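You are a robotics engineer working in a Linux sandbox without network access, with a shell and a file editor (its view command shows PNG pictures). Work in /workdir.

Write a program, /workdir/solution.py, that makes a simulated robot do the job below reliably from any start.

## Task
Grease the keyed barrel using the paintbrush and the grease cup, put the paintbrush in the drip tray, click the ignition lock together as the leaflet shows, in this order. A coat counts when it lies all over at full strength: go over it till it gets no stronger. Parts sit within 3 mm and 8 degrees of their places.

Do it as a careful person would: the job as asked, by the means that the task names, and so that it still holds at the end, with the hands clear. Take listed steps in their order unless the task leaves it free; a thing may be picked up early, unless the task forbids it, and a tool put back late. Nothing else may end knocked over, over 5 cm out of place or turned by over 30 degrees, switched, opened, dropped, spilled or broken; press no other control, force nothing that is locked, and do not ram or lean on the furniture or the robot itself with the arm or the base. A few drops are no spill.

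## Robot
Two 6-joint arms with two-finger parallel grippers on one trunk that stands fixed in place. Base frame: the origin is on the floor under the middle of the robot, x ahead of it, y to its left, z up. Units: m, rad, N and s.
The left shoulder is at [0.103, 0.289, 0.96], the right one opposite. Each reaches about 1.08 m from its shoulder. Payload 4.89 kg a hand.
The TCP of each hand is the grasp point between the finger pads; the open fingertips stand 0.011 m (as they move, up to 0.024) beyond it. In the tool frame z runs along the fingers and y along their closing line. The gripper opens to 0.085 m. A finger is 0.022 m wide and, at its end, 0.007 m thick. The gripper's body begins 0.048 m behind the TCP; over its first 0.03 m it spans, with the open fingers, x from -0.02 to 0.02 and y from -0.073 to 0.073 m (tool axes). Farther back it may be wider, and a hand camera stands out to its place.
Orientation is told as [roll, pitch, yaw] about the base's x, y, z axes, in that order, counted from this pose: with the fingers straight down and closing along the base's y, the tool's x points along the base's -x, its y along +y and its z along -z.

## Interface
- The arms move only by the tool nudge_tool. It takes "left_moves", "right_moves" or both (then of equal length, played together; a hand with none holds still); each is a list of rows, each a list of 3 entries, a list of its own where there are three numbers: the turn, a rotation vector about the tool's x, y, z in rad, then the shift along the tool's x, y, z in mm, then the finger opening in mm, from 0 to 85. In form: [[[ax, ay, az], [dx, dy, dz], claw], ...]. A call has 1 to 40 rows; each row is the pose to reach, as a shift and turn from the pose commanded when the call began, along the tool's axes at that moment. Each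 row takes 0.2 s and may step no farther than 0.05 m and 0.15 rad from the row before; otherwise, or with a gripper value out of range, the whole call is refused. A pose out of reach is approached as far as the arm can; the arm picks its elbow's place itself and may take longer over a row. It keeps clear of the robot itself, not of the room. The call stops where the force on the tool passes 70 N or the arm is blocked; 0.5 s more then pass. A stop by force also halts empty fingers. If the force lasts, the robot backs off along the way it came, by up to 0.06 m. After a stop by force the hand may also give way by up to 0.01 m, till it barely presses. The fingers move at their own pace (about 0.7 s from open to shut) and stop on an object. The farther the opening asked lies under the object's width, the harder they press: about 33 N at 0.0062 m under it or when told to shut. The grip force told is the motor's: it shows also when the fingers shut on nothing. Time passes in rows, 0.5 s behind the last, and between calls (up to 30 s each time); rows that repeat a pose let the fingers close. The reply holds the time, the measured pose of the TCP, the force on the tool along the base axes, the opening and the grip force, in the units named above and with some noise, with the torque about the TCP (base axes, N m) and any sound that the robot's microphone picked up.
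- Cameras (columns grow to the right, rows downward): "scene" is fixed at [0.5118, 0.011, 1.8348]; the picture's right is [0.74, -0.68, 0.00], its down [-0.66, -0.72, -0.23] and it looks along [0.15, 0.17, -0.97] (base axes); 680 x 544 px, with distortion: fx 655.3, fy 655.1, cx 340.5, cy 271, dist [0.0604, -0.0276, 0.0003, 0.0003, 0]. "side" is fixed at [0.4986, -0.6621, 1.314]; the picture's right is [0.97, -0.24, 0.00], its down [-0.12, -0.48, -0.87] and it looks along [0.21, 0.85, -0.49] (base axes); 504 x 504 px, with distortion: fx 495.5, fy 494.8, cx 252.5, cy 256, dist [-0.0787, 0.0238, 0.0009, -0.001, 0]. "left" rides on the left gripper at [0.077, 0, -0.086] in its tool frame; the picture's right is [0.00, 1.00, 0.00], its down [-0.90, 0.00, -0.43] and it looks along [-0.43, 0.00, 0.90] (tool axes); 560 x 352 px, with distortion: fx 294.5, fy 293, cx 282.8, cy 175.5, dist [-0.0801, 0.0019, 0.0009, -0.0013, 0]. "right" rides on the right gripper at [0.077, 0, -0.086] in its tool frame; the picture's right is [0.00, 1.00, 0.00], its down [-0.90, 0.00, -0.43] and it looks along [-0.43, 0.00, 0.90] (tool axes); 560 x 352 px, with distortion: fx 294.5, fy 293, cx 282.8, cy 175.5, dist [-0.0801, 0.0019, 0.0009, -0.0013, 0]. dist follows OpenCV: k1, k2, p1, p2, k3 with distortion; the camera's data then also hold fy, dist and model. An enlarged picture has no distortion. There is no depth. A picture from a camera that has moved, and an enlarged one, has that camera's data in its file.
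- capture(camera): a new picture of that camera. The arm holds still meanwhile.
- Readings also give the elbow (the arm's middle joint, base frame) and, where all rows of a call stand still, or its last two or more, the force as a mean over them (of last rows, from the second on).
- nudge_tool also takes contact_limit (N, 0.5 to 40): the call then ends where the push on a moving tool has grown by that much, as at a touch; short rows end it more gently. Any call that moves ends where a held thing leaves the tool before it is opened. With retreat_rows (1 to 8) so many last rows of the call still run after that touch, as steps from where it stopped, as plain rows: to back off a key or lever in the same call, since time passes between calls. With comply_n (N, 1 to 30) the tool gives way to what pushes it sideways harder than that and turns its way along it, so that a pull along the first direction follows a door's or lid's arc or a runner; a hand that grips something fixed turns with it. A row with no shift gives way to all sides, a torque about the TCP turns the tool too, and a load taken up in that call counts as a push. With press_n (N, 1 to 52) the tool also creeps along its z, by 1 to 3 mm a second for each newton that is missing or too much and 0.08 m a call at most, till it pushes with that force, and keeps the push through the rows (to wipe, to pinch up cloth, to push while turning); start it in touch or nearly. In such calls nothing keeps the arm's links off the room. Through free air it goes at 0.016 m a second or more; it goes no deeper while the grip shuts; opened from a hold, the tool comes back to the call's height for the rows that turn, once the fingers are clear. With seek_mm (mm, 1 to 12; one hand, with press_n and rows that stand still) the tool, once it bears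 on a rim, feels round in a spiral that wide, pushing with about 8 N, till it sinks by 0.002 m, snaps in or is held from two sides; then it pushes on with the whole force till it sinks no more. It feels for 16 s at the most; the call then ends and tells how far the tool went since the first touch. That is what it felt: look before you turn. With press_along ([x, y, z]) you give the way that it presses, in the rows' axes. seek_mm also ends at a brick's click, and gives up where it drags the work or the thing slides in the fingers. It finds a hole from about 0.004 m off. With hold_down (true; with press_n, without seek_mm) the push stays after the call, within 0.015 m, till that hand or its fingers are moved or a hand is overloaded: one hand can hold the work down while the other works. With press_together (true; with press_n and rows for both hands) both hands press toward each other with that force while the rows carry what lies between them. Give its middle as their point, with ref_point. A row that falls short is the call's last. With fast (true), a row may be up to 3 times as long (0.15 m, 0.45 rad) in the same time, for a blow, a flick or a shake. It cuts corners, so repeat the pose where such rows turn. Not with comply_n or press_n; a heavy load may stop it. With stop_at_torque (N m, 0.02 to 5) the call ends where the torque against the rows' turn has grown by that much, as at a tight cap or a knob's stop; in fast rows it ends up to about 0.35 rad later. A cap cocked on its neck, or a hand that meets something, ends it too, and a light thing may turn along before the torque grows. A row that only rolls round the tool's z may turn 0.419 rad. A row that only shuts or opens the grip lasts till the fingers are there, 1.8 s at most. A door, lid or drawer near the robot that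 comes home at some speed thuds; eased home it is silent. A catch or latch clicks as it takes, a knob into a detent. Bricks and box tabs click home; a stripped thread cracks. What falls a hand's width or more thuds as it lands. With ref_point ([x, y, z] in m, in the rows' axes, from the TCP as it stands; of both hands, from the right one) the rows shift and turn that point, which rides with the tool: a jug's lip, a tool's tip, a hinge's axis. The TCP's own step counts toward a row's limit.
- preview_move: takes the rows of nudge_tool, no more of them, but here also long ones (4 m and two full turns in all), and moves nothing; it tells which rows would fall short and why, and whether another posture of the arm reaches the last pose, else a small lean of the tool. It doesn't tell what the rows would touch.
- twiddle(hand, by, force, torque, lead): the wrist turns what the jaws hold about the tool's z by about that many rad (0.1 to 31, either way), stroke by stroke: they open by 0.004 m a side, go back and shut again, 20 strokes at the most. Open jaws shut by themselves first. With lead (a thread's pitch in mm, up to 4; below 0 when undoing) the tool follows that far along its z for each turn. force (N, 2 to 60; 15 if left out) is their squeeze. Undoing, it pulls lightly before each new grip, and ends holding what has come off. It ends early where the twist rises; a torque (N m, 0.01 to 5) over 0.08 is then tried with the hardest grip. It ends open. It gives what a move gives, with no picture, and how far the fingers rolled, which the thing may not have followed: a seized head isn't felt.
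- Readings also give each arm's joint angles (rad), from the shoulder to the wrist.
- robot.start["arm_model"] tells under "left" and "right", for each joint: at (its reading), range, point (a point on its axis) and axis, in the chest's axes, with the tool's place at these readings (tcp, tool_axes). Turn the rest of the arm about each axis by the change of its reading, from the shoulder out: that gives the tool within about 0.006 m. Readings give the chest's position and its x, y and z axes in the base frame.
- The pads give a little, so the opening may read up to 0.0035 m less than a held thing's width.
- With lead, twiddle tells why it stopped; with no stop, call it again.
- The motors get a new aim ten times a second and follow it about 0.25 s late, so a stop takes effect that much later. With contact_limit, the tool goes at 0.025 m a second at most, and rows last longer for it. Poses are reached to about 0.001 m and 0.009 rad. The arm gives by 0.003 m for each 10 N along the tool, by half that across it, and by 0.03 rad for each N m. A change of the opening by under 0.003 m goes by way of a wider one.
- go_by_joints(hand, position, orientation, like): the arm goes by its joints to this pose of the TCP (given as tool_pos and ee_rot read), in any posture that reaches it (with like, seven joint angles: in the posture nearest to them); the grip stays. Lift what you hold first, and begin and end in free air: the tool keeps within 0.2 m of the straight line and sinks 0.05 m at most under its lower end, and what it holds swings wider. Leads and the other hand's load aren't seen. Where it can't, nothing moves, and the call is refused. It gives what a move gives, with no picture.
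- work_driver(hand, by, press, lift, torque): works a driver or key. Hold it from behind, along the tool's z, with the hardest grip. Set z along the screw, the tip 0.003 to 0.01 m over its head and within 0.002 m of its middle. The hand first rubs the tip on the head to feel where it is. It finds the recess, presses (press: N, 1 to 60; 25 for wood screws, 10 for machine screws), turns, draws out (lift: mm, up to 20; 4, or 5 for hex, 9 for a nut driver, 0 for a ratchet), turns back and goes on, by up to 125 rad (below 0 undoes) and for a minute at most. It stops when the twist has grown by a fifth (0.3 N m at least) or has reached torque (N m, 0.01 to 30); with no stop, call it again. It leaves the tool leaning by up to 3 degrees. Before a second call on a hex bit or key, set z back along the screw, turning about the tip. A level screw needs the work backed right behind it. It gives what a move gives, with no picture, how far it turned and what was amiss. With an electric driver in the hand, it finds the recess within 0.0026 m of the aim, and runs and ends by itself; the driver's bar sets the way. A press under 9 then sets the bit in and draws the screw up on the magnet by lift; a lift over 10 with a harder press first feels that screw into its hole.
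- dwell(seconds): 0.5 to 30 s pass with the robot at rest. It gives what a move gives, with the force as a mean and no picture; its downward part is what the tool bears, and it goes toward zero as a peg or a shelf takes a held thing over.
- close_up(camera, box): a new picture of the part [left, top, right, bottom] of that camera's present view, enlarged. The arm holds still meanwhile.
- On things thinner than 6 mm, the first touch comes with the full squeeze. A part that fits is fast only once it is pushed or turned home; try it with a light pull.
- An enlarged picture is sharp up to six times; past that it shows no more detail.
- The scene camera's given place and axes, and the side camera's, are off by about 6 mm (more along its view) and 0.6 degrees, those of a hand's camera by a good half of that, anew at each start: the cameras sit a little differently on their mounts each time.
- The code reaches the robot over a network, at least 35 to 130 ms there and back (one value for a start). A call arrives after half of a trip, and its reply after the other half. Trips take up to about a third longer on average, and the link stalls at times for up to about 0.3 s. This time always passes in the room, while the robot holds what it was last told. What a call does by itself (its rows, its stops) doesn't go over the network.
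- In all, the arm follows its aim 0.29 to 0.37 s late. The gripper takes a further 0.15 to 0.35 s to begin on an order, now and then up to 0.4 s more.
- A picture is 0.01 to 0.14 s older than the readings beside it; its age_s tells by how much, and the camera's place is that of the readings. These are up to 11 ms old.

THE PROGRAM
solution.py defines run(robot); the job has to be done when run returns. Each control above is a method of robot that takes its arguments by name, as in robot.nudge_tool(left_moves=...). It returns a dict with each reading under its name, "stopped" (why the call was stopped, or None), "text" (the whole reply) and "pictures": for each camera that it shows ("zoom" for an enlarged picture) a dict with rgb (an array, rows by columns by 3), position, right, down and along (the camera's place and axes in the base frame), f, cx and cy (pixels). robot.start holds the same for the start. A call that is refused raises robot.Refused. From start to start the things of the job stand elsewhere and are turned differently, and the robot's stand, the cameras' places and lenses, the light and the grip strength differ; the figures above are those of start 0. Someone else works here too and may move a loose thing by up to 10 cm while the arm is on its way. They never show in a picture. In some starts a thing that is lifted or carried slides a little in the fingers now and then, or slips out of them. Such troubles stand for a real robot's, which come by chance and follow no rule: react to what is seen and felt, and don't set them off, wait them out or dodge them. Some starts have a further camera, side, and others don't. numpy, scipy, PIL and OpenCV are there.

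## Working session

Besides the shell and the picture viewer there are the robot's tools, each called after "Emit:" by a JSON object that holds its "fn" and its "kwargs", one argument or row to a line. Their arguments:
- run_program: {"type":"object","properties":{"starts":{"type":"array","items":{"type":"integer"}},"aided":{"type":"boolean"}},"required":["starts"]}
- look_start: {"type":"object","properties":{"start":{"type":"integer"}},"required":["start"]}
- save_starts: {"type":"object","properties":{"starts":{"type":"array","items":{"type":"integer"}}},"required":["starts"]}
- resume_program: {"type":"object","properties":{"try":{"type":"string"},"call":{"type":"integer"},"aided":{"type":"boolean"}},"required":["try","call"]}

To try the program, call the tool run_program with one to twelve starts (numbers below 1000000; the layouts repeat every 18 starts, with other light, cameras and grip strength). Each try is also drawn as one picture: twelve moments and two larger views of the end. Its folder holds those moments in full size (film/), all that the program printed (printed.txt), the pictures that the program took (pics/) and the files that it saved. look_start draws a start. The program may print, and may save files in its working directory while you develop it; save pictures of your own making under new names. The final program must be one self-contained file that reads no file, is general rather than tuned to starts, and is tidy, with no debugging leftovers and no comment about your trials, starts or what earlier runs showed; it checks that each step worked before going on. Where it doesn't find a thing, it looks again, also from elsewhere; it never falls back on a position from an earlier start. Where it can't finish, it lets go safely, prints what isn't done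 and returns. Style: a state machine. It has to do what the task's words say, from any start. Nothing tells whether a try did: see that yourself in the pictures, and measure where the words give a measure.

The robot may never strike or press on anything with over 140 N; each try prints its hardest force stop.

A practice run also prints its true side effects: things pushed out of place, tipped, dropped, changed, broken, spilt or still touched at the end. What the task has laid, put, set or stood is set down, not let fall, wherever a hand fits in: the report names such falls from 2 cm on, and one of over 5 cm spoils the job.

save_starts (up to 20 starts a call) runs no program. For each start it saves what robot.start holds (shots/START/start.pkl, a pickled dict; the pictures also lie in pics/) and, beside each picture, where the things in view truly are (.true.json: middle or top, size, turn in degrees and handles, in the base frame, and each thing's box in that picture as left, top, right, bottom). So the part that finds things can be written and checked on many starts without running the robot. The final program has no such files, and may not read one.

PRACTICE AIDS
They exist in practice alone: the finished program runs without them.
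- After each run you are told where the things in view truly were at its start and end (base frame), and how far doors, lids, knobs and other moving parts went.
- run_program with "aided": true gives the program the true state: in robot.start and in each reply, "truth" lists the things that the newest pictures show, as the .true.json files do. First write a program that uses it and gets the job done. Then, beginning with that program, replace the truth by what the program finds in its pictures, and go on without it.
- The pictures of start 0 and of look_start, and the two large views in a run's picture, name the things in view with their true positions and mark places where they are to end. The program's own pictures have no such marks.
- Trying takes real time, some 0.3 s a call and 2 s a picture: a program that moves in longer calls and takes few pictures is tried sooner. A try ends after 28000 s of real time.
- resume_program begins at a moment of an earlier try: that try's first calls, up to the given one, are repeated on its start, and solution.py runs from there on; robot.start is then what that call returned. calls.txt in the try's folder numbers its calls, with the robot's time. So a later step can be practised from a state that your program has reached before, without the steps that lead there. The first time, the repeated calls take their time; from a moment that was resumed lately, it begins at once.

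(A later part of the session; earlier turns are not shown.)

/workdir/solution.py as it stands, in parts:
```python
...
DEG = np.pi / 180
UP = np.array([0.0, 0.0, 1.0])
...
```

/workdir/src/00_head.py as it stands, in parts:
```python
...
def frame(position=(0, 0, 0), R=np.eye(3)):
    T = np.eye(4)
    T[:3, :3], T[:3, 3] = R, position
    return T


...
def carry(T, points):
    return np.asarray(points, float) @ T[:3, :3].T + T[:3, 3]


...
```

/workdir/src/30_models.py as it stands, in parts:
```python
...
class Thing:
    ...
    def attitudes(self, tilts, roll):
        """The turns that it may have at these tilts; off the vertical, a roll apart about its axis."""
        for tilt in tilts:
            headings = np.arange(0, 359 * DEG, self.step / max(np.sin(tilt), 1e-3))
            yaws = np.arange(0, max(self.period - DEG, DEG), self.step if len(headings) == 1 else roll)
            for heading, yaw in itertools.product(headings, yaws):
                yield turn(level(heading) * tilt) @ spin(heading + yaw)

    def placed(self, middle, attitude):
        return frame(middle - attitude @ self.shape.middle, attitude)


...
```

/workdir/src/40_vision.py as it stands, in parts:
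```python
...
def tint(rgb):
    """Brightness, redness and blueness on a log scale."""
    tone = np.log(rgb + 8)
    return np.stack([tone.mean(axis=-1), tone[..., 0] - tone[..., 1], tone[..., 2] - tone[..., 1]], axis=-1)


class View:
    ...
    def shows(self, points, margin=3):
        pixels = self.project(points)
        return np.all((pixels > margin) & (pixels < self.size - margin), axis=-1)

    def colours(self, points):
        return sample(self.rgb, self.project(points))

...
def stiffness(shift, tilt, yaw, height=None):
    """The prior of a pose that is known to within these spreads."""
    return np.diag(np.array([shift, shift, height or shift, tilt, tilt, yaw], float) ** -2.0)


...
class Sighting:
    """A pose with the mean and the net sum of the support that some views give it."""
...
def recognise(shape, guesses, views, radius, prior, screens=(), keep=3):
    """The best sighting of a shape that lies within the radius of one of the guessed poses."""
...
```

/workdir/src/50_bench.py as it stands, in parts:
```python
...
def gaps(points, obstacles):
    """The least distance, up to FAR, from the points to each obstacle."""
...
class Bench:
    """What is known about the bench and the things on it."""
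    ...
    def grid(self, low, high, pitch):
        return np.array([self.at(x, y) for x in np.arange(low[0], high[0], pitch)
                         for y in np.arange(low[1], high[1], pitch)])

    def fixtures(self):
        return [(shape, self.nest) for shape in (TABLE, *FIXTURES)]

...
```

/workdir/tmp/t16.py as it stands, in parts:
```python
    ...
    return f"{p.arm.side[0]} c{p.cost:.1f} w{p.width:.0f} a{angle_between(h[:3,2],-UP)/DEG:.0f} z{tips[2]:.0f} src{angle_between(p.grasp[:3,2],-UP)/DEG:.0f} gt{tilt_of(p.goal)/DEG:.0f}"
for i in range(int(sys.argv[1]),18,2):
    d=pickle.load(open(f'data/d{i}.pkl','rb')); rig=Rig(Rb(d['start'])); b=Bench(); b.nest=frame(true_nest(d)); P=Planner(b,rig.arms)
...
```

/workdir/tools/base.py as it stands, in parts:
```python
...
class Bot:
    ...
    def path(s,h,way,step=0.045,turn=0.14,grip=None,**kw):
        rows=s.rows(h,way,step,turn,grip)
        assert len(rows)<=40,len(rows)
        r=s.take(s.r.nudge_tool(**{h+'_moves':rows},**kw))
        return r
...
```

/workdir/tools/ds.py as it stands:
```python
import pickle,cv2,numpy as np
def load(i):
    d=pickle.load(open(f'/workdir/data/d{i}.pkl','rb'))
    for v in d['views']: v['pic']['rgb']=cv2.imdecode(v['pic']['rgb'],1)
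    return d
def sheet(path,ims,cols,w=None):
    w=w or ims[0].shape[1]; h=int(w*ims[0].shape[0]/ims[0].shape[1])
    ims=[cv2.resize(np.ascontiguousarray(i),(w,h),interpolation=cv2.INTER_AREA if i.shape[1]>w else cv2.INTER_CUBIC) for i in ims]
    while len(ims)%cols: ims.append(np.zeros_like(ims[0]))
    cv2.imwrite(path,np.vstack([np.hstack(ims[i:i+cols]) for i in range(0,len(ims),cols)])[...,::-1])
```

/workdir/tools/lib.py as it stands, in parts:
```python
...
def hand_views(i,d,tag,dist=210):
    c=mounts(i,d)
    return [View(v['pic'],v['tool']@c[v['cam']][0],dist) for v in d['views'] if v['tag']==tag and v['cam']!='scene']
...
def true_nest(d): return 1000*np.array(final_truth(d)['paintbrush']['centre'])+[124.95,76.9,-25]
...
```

View /workdir/tmp/m.png

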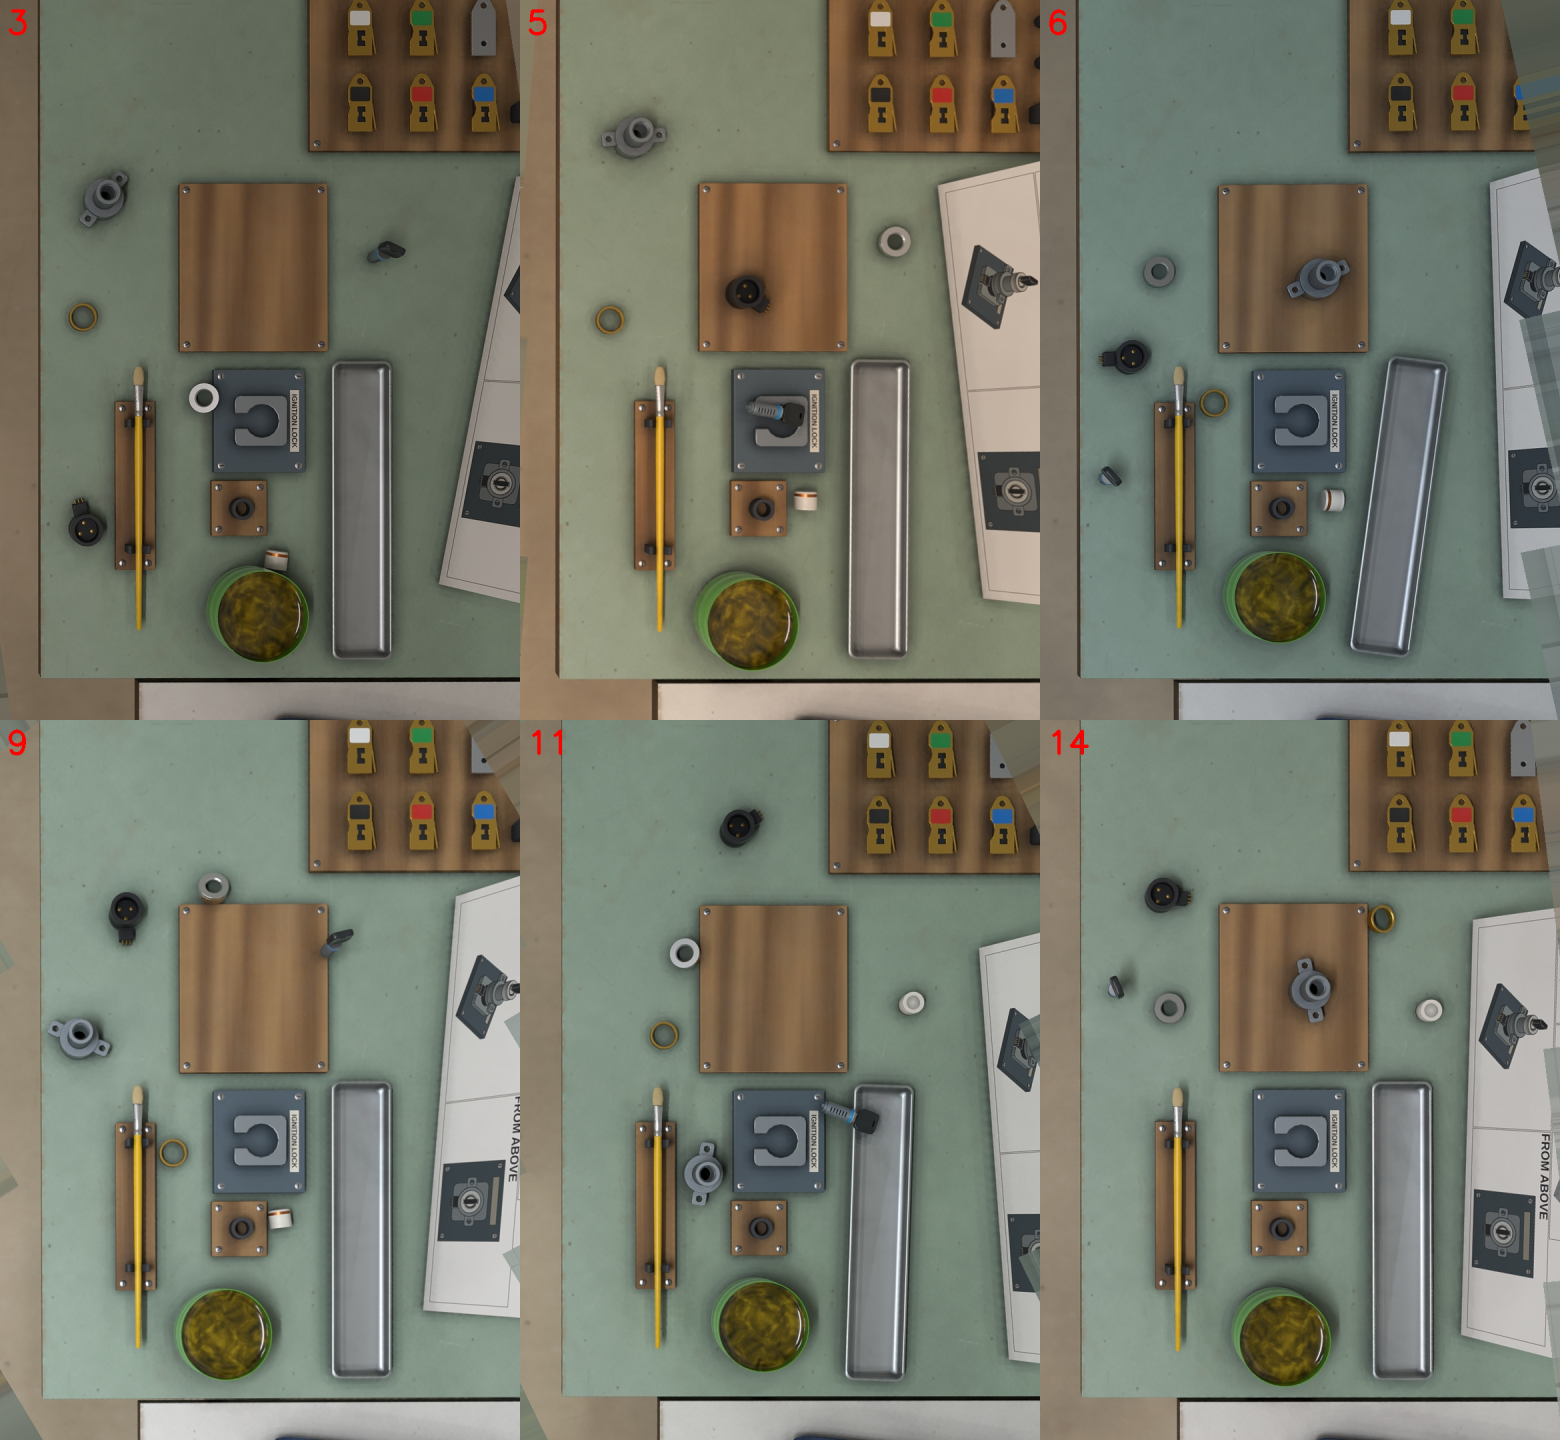

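```bash
cd /workdir; export OMP_NUM_THREADS=1; sed 's/range(int(sys.argv\[1\]),18,2)/map(int,sys.argv[1:])/' tmp/t16.py > tmp/t16b.py; python3 -m cProfile -s cumtime tmp/t16b.py 0 2>&1 | head -45 | cut -c1-400
```

```text
 0 BARREL l c0.1 w6 a0 z40 src0 gt0 [-130.  160.    0.] | base r c0.9 w32 a0 z13 src1 gt0 | otor l c2.8 w22 a0 z13 src0 gt0 | ring l c5.1 w28 a0 z2 src1 gt0 | sing l c0.1 w24 a0 z20 src0 gt0 |  cap r c2.9 w30 a0 z5 src2 gt0 | rrel l c0.1 w6 a0 z40 src0 gt0 23s
         6428240 function calls (6413324 primitive calls) in 23.582 seconds

   Ordered by: cumulative time

   ncalls  tottime  percall  cumtime  percall filename:lineno(function)
    393/1    0.007    0.000   23.583   23.583 {built-in method builtins.exec}
        1    0.001    0.001   23.583   23.583 t16b.py:1(<module>)
        7    0.184    0.026   21.264    3.038 55_plan.py:84(plan_move)
        6    0.001    0.000   21.263    3.544 55_plan.py:123(to_seat)
    14975    0.244    0.000   19.998    0.001 55_plan.py:59(strain)
    14825    5.931    0.000   16.783    0.001 50_bench.py:8(gaps)
    36713    0.217    0.000    8.033    0.000 20_shapes.py:108(distance)
    73426    0.291    0.000    6.746    0.000 {built-in method _functools.reduce}
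   109745    2.741    0.000    5.044    0.000 20_shapes.py:66(distance)
      679    0.024    0.000    4.936    0.007 55_plan.py:74(landing)
   143736    0.163    0.000    4.819    0.000 20_shapes.py:111(<genexpr>)
   166760    0.269    0.000    2.749    0.000 fromnumeric.py:2589(all)
   306134    2.504    0.000    2.504    0.000 {method 'reduce' of 'numpy.ufunc' objects}
   166762    0.437    0.000    2.481    0.000 fromnumeric.py:89(_wrapreduction_any_all)
   438980    2.187    0.000    2.187    0.000 20_shapes.py:68(<genexpr>)
    54720    0.522    0.000    1.898    0.000 10_arm.py:62(wrist)
    39745    0.279    0.000    1.897    0.000 10_arm.py:69(joints)
       56    0.004    0.000    1.895    0.034 __init__.py:1(<module>)
    29950    0.108    0.000    1.678    0.000 10_arm.py:75(spare)
    85634    0.115    0.000    1.636    0.000 20_shapes.py:112(<genexpr>)
        1    0.000    0.000    1.523    1.523 55_plan.py:131(to_spot)
        1    0.000    0.000    1.396    1.396 55_plan.py:118(spot_goals)
        1    0.027    0.027    1.395    1.395 50_bench.py:101(free_spots)
     9795    0.158    0.000    1.137    0.000 55_plan.py:53(arm_points)
    46199    0.841    0.000    1.134    0.000 20_shapes.py:36(distance)
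    83419    0.592    0.000    1.049    0.000 00_head.py:25(unit)
    36911    0.280    0.000    0.949    0.000 numeric.py:1482(moveaxis)
    472/1    0.004    0.000    0.783    0.783 <frozen importlib._bootstrap>:1349(_find_and_load)
    471/1    0.003    0.000    0.783    0.783 <frozen importlib._bootstrap>:1304(_find_and_load_unlocked)
    450/1    0.002    0.000    0.783    0.783 <frozen importlib._bootstrap>:911(_load_unlocked)
    365/1    0.001    0.000    0.783    0.783 <frozen importlib._bootstrap_external>:1017(exec_module)
   1109/3    0.002    0.000    0.782    0.261 <frozen importlib._bootstrap>:480(_call_with_frames_removed)
        1    0.001    0.001    0.777    0.777 lib.py:1(<module>)
        1    0.000    0.000    0.649    0.649 00_head.py:1(<module>)
    14975    0.148    0.000    0.626    0.000 10_arm.py:80(roll)
    454/6    0.001    0.000    0.597    0.100 {built-in method builtins.__import__}
    74031    0.365    0.000    0.548    0.000 numeric.py:1420(normalize_axis_tuple)
       33    0.003    0.000    0.409    0.012 20_shapes.py:93(__init__)
    83419    0.089    0.000    0.406    0.000 {method 'sum' of 'numpy.ndarray' objects}
```

```bash
cd /workdir; export OMP_NUM_THREADS=1; cat tools/collect.py; python3 - <<'E'
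import sys; sys.path.insert(0,'/workdir/tools')
from lib import *
d=load(3)
for v in d['views']: print(v['cam'],v['tag'],v['pic']['rgb'].shape,round(v['pic']['f']),end=' ; ')
print(d['start'].keys()); print(d['start']['pictures']['left'].keys())
E
```

```text
import pickle
class Rig:
    def __init__(s,robot):
        s.robot=robot; s.readings=dict(robot.start); s.truth={t['name']:t for t in robot.start['truth']}
    def call(s,name,**kw):
        r=getattr(s.robot,name)(**kw); s.readings.update(r)
        for t in r.get('truth') or []: s.truth[t['name']]=t
        if r['stopped'] or 'reach' in r['text']: print(name,r['stopped'],[l for l in r['text'].split('\n') if 'reach' in l])
        return r
def campose(p): return frame(1000*np.array(p['position']),np.array([p['right'],p['down'],p['along']]).T)
def run(robot):
    out={}
    try: go(robot,out)
    finally:
        for v in out['views']: v['pic']['rgb']=cv2.imencode('.png',v['pic']['rgb'])[1]
        pickle.dump(out,open('data.pkl','wb'))
def go(robot,out):
    rig=Rig(robot); A={s:Arm(rig,s) for s in('left','right')}; P=robot.start['pictures']
    mount={s:inverse(A[s].pose)@campose(P[s]) for s in A}
    print([(a.shoulder,a.offset,a.span,a.wrist_link,a.hand_length,a.posture(a.pose)) for a in A.values()])
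    out.update(start={k:v for k,v in robot.start.items()},views=[])
    def zoom(cam,pt,half,tag):
        p=P[cam]; C=A[cam].pose@mount[cam] if cam in A else campose(p)
        q=carry(inverse(C),pt); x=q[:2]/q[2]; r2=x@x; k=p['dist']; u=np.array([p['cx'],p['cy']])+p['f']*x*(1+k[0]*r2+k[1]*r2*r2)
        H,W=p['rgb'].shape[:2]; hh=half*p['f']/q[2]; hw=hh*W/H
        box=[int(max(0,u[0]-hw)),int(max(0,u[1]-hh)),int(min(W,u[0]+hw)),int(min(H,u[1]+hh))]
        try: r=rig.call('close_up',camera=cam,box=box)
        except robot.Refused as e: print('refused',tag,box,e); return
        out['views'].append(dict(tag=tag,cam=cam,pic=r['pictures']['zoom'],tool=A[cam].pose if cam in A else None,truth=dict(rig.truth),box=box))
    def view(a,pt,dist,yaw,lean):
        hd=a.heading(pt)
        for l in np.arange(lean,70,4):
            R=hand_axes(hd+yaw*DEG,l*DEG,bearing(pt-a.shoulder)); m=mount[a.side]
            T=frame(pt-R@(m[:3,3]+m[:3,2]*dist),R)
            T=shifted(T,UP*max(0,850-T[2,3]))
            if a.reaches(T): break
        a.travel(T,860); return T
    park={s:frame([400,g*560,1020],hand_axes(g*20*DEG)) for s,g in(('left',1),('right',-1))}
    for s in A: A[s].move(park[s],fast=True)
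    r=rig.call('capture',camera='scene'); out['scene']=r['pictures']['scene']
    nest=1000*np.array(rig.truth['paintbrush']['centre'])+[124,78,-15]
    zoom('scene',nest,80,'nest')
    for dx in(-110,80):
        for dy in(-190,40,270): zoom('scene',nest+[dx,dy,0],165,'tile')
    for s in ('right','left'):
        for yaw,lean in((-65,0),(0,28),(65,0)):
            view(A[s],nest,215,yaw,lean); zoom(s,nest,62,'nest')
        if s=='right':
            b=1000*np.array(rig.truth['paintbrush']['centre'])
            view(A[s],b,300,0,0); zoom(s,b,100,'brush'); 
            t=1000*np.array(rig.truth['drip tray'].get('top') or rig.truth['drip tray']['centre']); view(A[s],t,330,-20,0); zoom(s,t,110,'tray')
            t=1000*np.array(rig.truth['grease cup']['centre']); zoom(s,t,65,'cup')
            A[s].travel(park[s],900,fast=True)
    a=A['left']
    for name,half in (('keyed barrel',40),('ignition housing',40),('detent ring',24),('contact rotor',24),('face cap',24),('switch base',34)):
        for yaw in(-60,30):
            c=1000*np.array(rig.truth[name]['centre'])
            view(a,c,210,yaw,0); zoom('left',c,half,name)
scene nest (545, 680, 3) 3780 ; scene tile (545, 680, 3) 1786 ; scene tile (545, 680, 3) 1788 ; scene tile (545, 680, 3) 1816 ; scene tile (545, 680, 3) 1868 ; scene tile (545, 680, 3) 1872 ; scene tile (545, 680, 3) 1887 ; right nest (350, 560, 3) 602 ; right nest (350, 560, 3) 610 ; right nest (350, 560, 3) 588 ; right brush (350, 560, 3) 508 ; right tray (350, 560, 3) 505 ; right cup (350, 560, 3) 621 ; left nest (350, 560, 3) 596 ; left nest (350, 560, 3) 605 ; left nest (350, 560, 3) 587 ; left keyed barrel (350, 560, 3) 905 ; left keyed barrel (350, 560, 3) 896 ; left ignition housing (350, 560, 3) 906 ; left ignition housing (350, 560, 3) 905 ;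 left detent ring (350, 560, 3) 1546 ; left detent ring (350, 560, 3) 1524 ; left contact rotor (350, 560, 3) 1502 ; left contact rotor (350, 560, 3) 1524 ; left face cap (350, 560, 3) 1522 ; left face cap (350, 560, 3) 1524 ; left switch base (350, 560, 3) 1060 ; left switch base (350, 560, 3) 1070 ; dict_keys(['stopped', 'text', 'time', 'left_tool_pos', 'left_ee_rot', 'left_ft_force', 'left_torque', 'left_gripper_width', 'left_gripper_force', 'left_joint angles', 'left_elbow', 'right_tool_pos', 'right_ee_rot', 'right_ft_force', 'right_torque', 'right_gripper_width', 'right_gripper_force', 'right_joint angles', 'right_elbow', 'chest position', 'chest axes', 'truth', 'pictures', 'arm_model'])
dict_keys(['position', 'right', 'down', 'along', 'f', 'cx', 'cy', 'fy', 'dist', 'model', 'age_s', 'rgb'])
```

```bash
cd /workdir; export OMP_NUM_THREADS=1; cat > tmp/t18.py <<'E'
import sys; sys.path.insert(0,'/workdir/tools')
from lib import *
R=[]
for i in range(int(sys.argv[1]),18,2):
    d=load(i); b=Bench(); b.nest=frame(true_nest(d)); P=pickle.load(open(f'data/close{i}.pkl','rb'))
    nv=hand_views(i,d,'nest')[3:]; g=b.grid((-100,-60),(80,60),4); g=g[[gaps([p+12*UP],b.fixtures()[1:]).min()>11.5 for p in g]]
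    bt=np.median(np.vstack([tint(v.colours(g[v.shows(g)])) for v in nv]),axis=0)
    for th,p in zip(b.parts,P):
        vs=hand_views(i,d,th.name); c=carry(p,th.shape.middle)
        for o in b.parts:
            if o is th: s=Sighting(th.shape,p,vs)
            elif i%3==0:
                s=recognise(o.shape,[o.placed(c,R_) for R_ in o.attitudes((0,25*DEG,90*DEG),60*DEG)],vs,10,stiffness(4,.25,.25))
            else: continue
            col=np.median(np.vstack([tint(v.colours(carry(s.pose,o.shape.body))) for v in vs]),axis=0)-bt
            R.append((i,th.name,o.name,s.score,s.evidence,col))
    if i%3==0:
      for spot,nm in(((-20,-88.7,14),'socket'),((0,0,14),'nest'),((39,46,14),'screw'),((35,0,14),'label')):
        for o in b.parts:
            c=b.at(*spot); vs=[v for v in nv if v.shows(c,20)][::2]
            if len(vs)<2: continue
            s=recognise(o.shape,[o.placed(c,R_) for R_ in o.attitudes((0,25*DEG,90*DEG),60*DEG)],vs,10,stiffness(4,.25,.25))
            col=np.median(np.vstack([tint(v.colours(carry(s.pose,o.shape.body))) for v in vs]),axis=0)-bt
            R.append((i,nm,o.name,s.score,s.evidence,col))
pickle.dump(R,open(f'tmp/r{sys.argv[1]}.pkl','wb'))
E
time (python3 tmp/t18.py 0 & python3 tmp/t18.py 1; wait); python3 - <<'E'
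import pickle,numpy as np
np.set_printoptions(precision=2,suppress=True,linewidth=170)
R=pickle.load(open('/workdir/tmp/r0.pkl','rb'))+pickle.load(open('/workdir/tmp/r1.pkl','rb'))
for o in dict.fromkeys(r[2] for r in R):
    print('MODEL',o)
    for t in dict.fromkeys(r[1] for r in R):
        X=[r for r in R if r[1]==t and r[2]==o]
        if X:
            s=np.array([r[3] for r in X]); c=np.array([r[5] for r in X])
            print(f"   {'*' if t==o else ' '}{t:18s} s {s.min():.2f} {np.median(s):.2f} {s.max():.2f}  col {c.min(0)} {c.max(0)}")
E
```

```text
MODEL switch base
   *switch base        s 0.61 0.70 0.75  col [-1.22  0.09  0.11] [-0.84  0.11  0.13]
    contact rotor      s 0.27 0.44 0.48  col [-0.46  0.06 -0.04] [0.1  0.12 0.01]
    detent ring        s 0.55 0.66 0.70  col [-0.72  0.01 -0.19] [-0.27  0.2  -0.01]
    ignition housing   s 0.36 0.38 0.43  col [-0.44  0.03  0.11] [-0.18  0.08  0.12]
    face cap           s 0.42 0.45 0.47  col [-0.44  0.03 -0.08] [0.01 0.27 0.06]
    keyed barrel       s 0.18 0.25 0.32  col [-0.43 -0.01 -0.16] [-0.2   0.33  0.11]
    nest               s 0.41 0.41 0.42  col [-0.62 -0.01  0.18] [-0.34 -0.    0.19]
    screw              s 0.34 0.35 0.43  col [-0.96 -0.01 -0.15] [-0.34  0.13  0.17]
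    label              s 0.30 0.37 0.43  col [-0.38 -0.01  0.01] [-0.21 -0.    0.03]
MODEL contact rotor
    switch base        s 0.47 0.49 0.52  col [-1.5   0.09  0.13] [-0.99  0.11  0.14]
   *contact rotor      s 0.62 0.81 0.83  col [-0.12  0.11 -0.01] [0.49 0.13 0.06]
    detent ring        s 0.63 0.69 0.71  col [-0.83  0.   -0.05] [-0.26  0.05  0.01]
    ignition housing   s 0.46 0.51 0.53  col [-0.4   0.05  0.12] [-0.07  0.06  0.13]
    face cap           s 0.47 0.51 0.58  col [-0.47  0.08  0.  ] [0.01 0.19 0.07]
    keyed barrel       s 0.17 0.29 0.33  col [-0.93 -0.   -0.01] [-0.38  0.15  0.11]
    nest               s 0.35 0.37 0.39  col [-0.62 -0.02  0.18] [-0.34 -0.01  0.19]
    screw              s 0.21 0.24 0.25  col [-1.01 -0.01 -0.22] [-0.34  0.18  0.17]
    label              s 0.09 0.24 0.31  col [-0.44  0.    0.04] [-0.22  0.1   0.06]
MODEL detent ring
    switch base        s 0.59 0.60 0.62  col [-1.11  0.09  0.12] [-0.76  0.1   0.14]
    contact rotor      s 0.34 0.61 0.68  col [-0.64  0.04 -0.4 ] [-0.03  0.21  0.01]
   *detent ring        s 0.82 0.89 0.90  col [-0.63  0.28 -0.7 ] [-0.25  0.33 -0.62]
    ignition housing   s 0.41 0.42 0.47  col [-0.45  0.01  0.06] [-0.12  0.13  0.12]
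    face cap           s 0.49 0.52 0.53  col [-0.23  0.09  0.04] [0.18 0.13 0.09]
    keyed barrel       s 0.32 0.36 0.45  col [-1.    0.01 -0.02] [-0.22  0.13  0.07]
    nest               s 0.45 0.46 0.47  col [-0.78 -0.02  0.18] [-0.51 -0.01  0.2 ]
    screw              s 0.30 0.38 0.41  col [-0.69 -0.   -0.02] [-0.4   0.03 -0.01]
    label              s 0.35 0.47 0.55  col [-0.39  0.11  0.04] [0.17 0.12 0.06]
MODEL ignition housing
    switch base        s 0.32 0.34 0.35  col [-1.2   0.08  0.1 ] [-0.83  0.09  0.12]
    contact rotor      s 0.20 0.30 0.36  col [-0.28 -0.   -0.03] [0.19 0.12 0.01]
    detent ring        s 0.28 0.39 0.43  col [-0.7   0.01 -0.2 ] [-0.27  0.23 -0.  ]
   *ignition housing   s 0.50 0.63 0.70  col [-0.6   0.03  0.11] [0.06 0.07 0.15]
    face cap           s 0.28 0.31 0.35  col [-0.25  0.02  0.02] [-0.01  0.16  0.09]
    keyed barrel       s 0.12 0.21 0.24  col [-0.62 -0.01 -0.02] [-0.06  0.14  0.12]
    nest               s 0.20 0.22 0.25  col [-0.58 -0.01  0.17] [-0.35  0.    0.19]
    screw              s 0.11 0.15 0.20  col [-0.84 -0.01 -0.04] [-0.33  0.06  0.13]
    label              s 0.21 0.22 0.24  col [-0.29  0.    0.05] [-0.1   0.02  0.05]
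MODEL face cap
    switch base        s 0.53 0.54 0.58  col [-1.36  0.08  0.11] [-0.92  0.1   0.12]
    contact rotor      s 0.29 0.49 0.52  col [-0.31  0.01 -0.01] [0.1  0.12 0.01]
    detent ring        s 0.57 0.80 0.83  col [-0.75  0.17 -0.55] [-0.35  0.32 -0.47]
    ignition housing   s 0.47 0.51 0.54  col [-0.38  0.05  0.11] [-0.06  0.08  0.12]
   *face cap           s 0.58 0.79 0.87  col [-0.25  0.09  0.05] [0.43 0.12 0.12]
    keyed barrel       s 0.25 0.30 0.32  col [-0.82  0.   -0.01] [-0.4   0.14  0.1 ]
    nest               s 0.43 0.43 0.45  col [-0.82 -0.02  0.18] [-0.56 -0.01  0.2 ]
    screw              s 0.27 0.36 0.37  col [-0.73 -0.   -0.02] [-0.46  0.01  0.17]
    label              s 0.37 0.40 0.45  col [-0.38  0.1   0.05] [-0.05  0.12  0.06]
MODEL keyed barrel
    switch base        s 0.30 0.31 0.33  col [-1.24  0.08  0.08] [-0.72  0.09  0.13]
    contact rotor      s 0.19 0.32 0.37  col [-0.31  0.09 -0.02] [0.19 0.12 0.02]
    detent ring        s 0.31 0.41 0.46  col [-0.73 -0.   -0.03] [-0.09  0.04  0.01]
    ignition housing   s 0.23 0.25 0.28  col [-0.59  0.01  0.1 ] [-0.19  0.07  0.13]
    face cap           s 0.28 0.31 0.35  col [-0.7   0.01 -0.13] [-0.01  0.29  0.06]
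   *keyed barrel       s 0.43 0.63 0.67  col [-0.99 -0.01  0.04] [-0.44  0.12  0.14]
    nest               s 0.23 0.25 0.26  col [-0.64 -0.02  0.18] [-0.41  0.    0.19]
    screw              s 0.20 0.26 0.32  col [-0.74 -0.01 -0.02] [-0.32  0.02  0.16]
    label              s 0.29 0.34 0.36  col [-0.03  0.11  0.05] [0.18 0.13 0.06]
real	2m29.085s
user	4m38.452s
sys	0m0.981s
```

```bash
cd /workdir; grep -n -A12 "def peek" tools/*.py | head -40; ls runs/015_start0 runs/015_start0/pics 2>/dev/null | head -40; ls runs/023_start0 runs/023_start0/pics | head -30; grep -n "brush" runs/015_start0/printed.txt | head
```

```text
tools/base.py:73:def peek(b,yaw,p=(0.58,0.12,0.95)):
tools/base.py-74-    Qr=rz(D(75))@ry(D(-55))@R0
tools/base.py-75-    tgt=np.array(p)+[0,0,-.048]
tools/base.py-76-    b.path('right',[(b.pose('right')[0]+[0,-.01,0],b.pose('right')[1]),(b.view_pose(tgt+[0,0,.006],0.27,Qr),rz(D(60))@ry(D(-55))@R0)])
tools/base.py-77-    b.move('left',p,rz(D(yaw))@R0)
tools/base.py-78-    b.zoom('right',tgt,0.018)
tools/base.py-79-def strip(files,out):
tools/base.py-80-    pass
runs/015_start0:
calls.txt
film.png
printed.txt
solution.py
runs/023_start0:
calls.txt
film
film.png
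out.pkl
pics
printed.txt
solution.py

runs/023_start0/pics:
000_left.json
000_left.png
000_right.json
000_right.png
000_scene.json
000_scene.png
000_side.json
000_side.png
006_zoom.json
006_zoom.png
007_zoom.json
007_zoom.png
011_zoom.json
011_zoom.png
012_zoom.json
012_zoom.png
015_zoom.json
015_zoom.png
016_zoom.json
016_zoom.png
26:{'name': 'paintbrush', 'centre': [0.53, -0.045, 0.941], 'size': [0.261, 0.011, 0.008], 'yaw': 60.0, 'tilt': 46, 'foot_top_z': [0.877, 1.004]}
```

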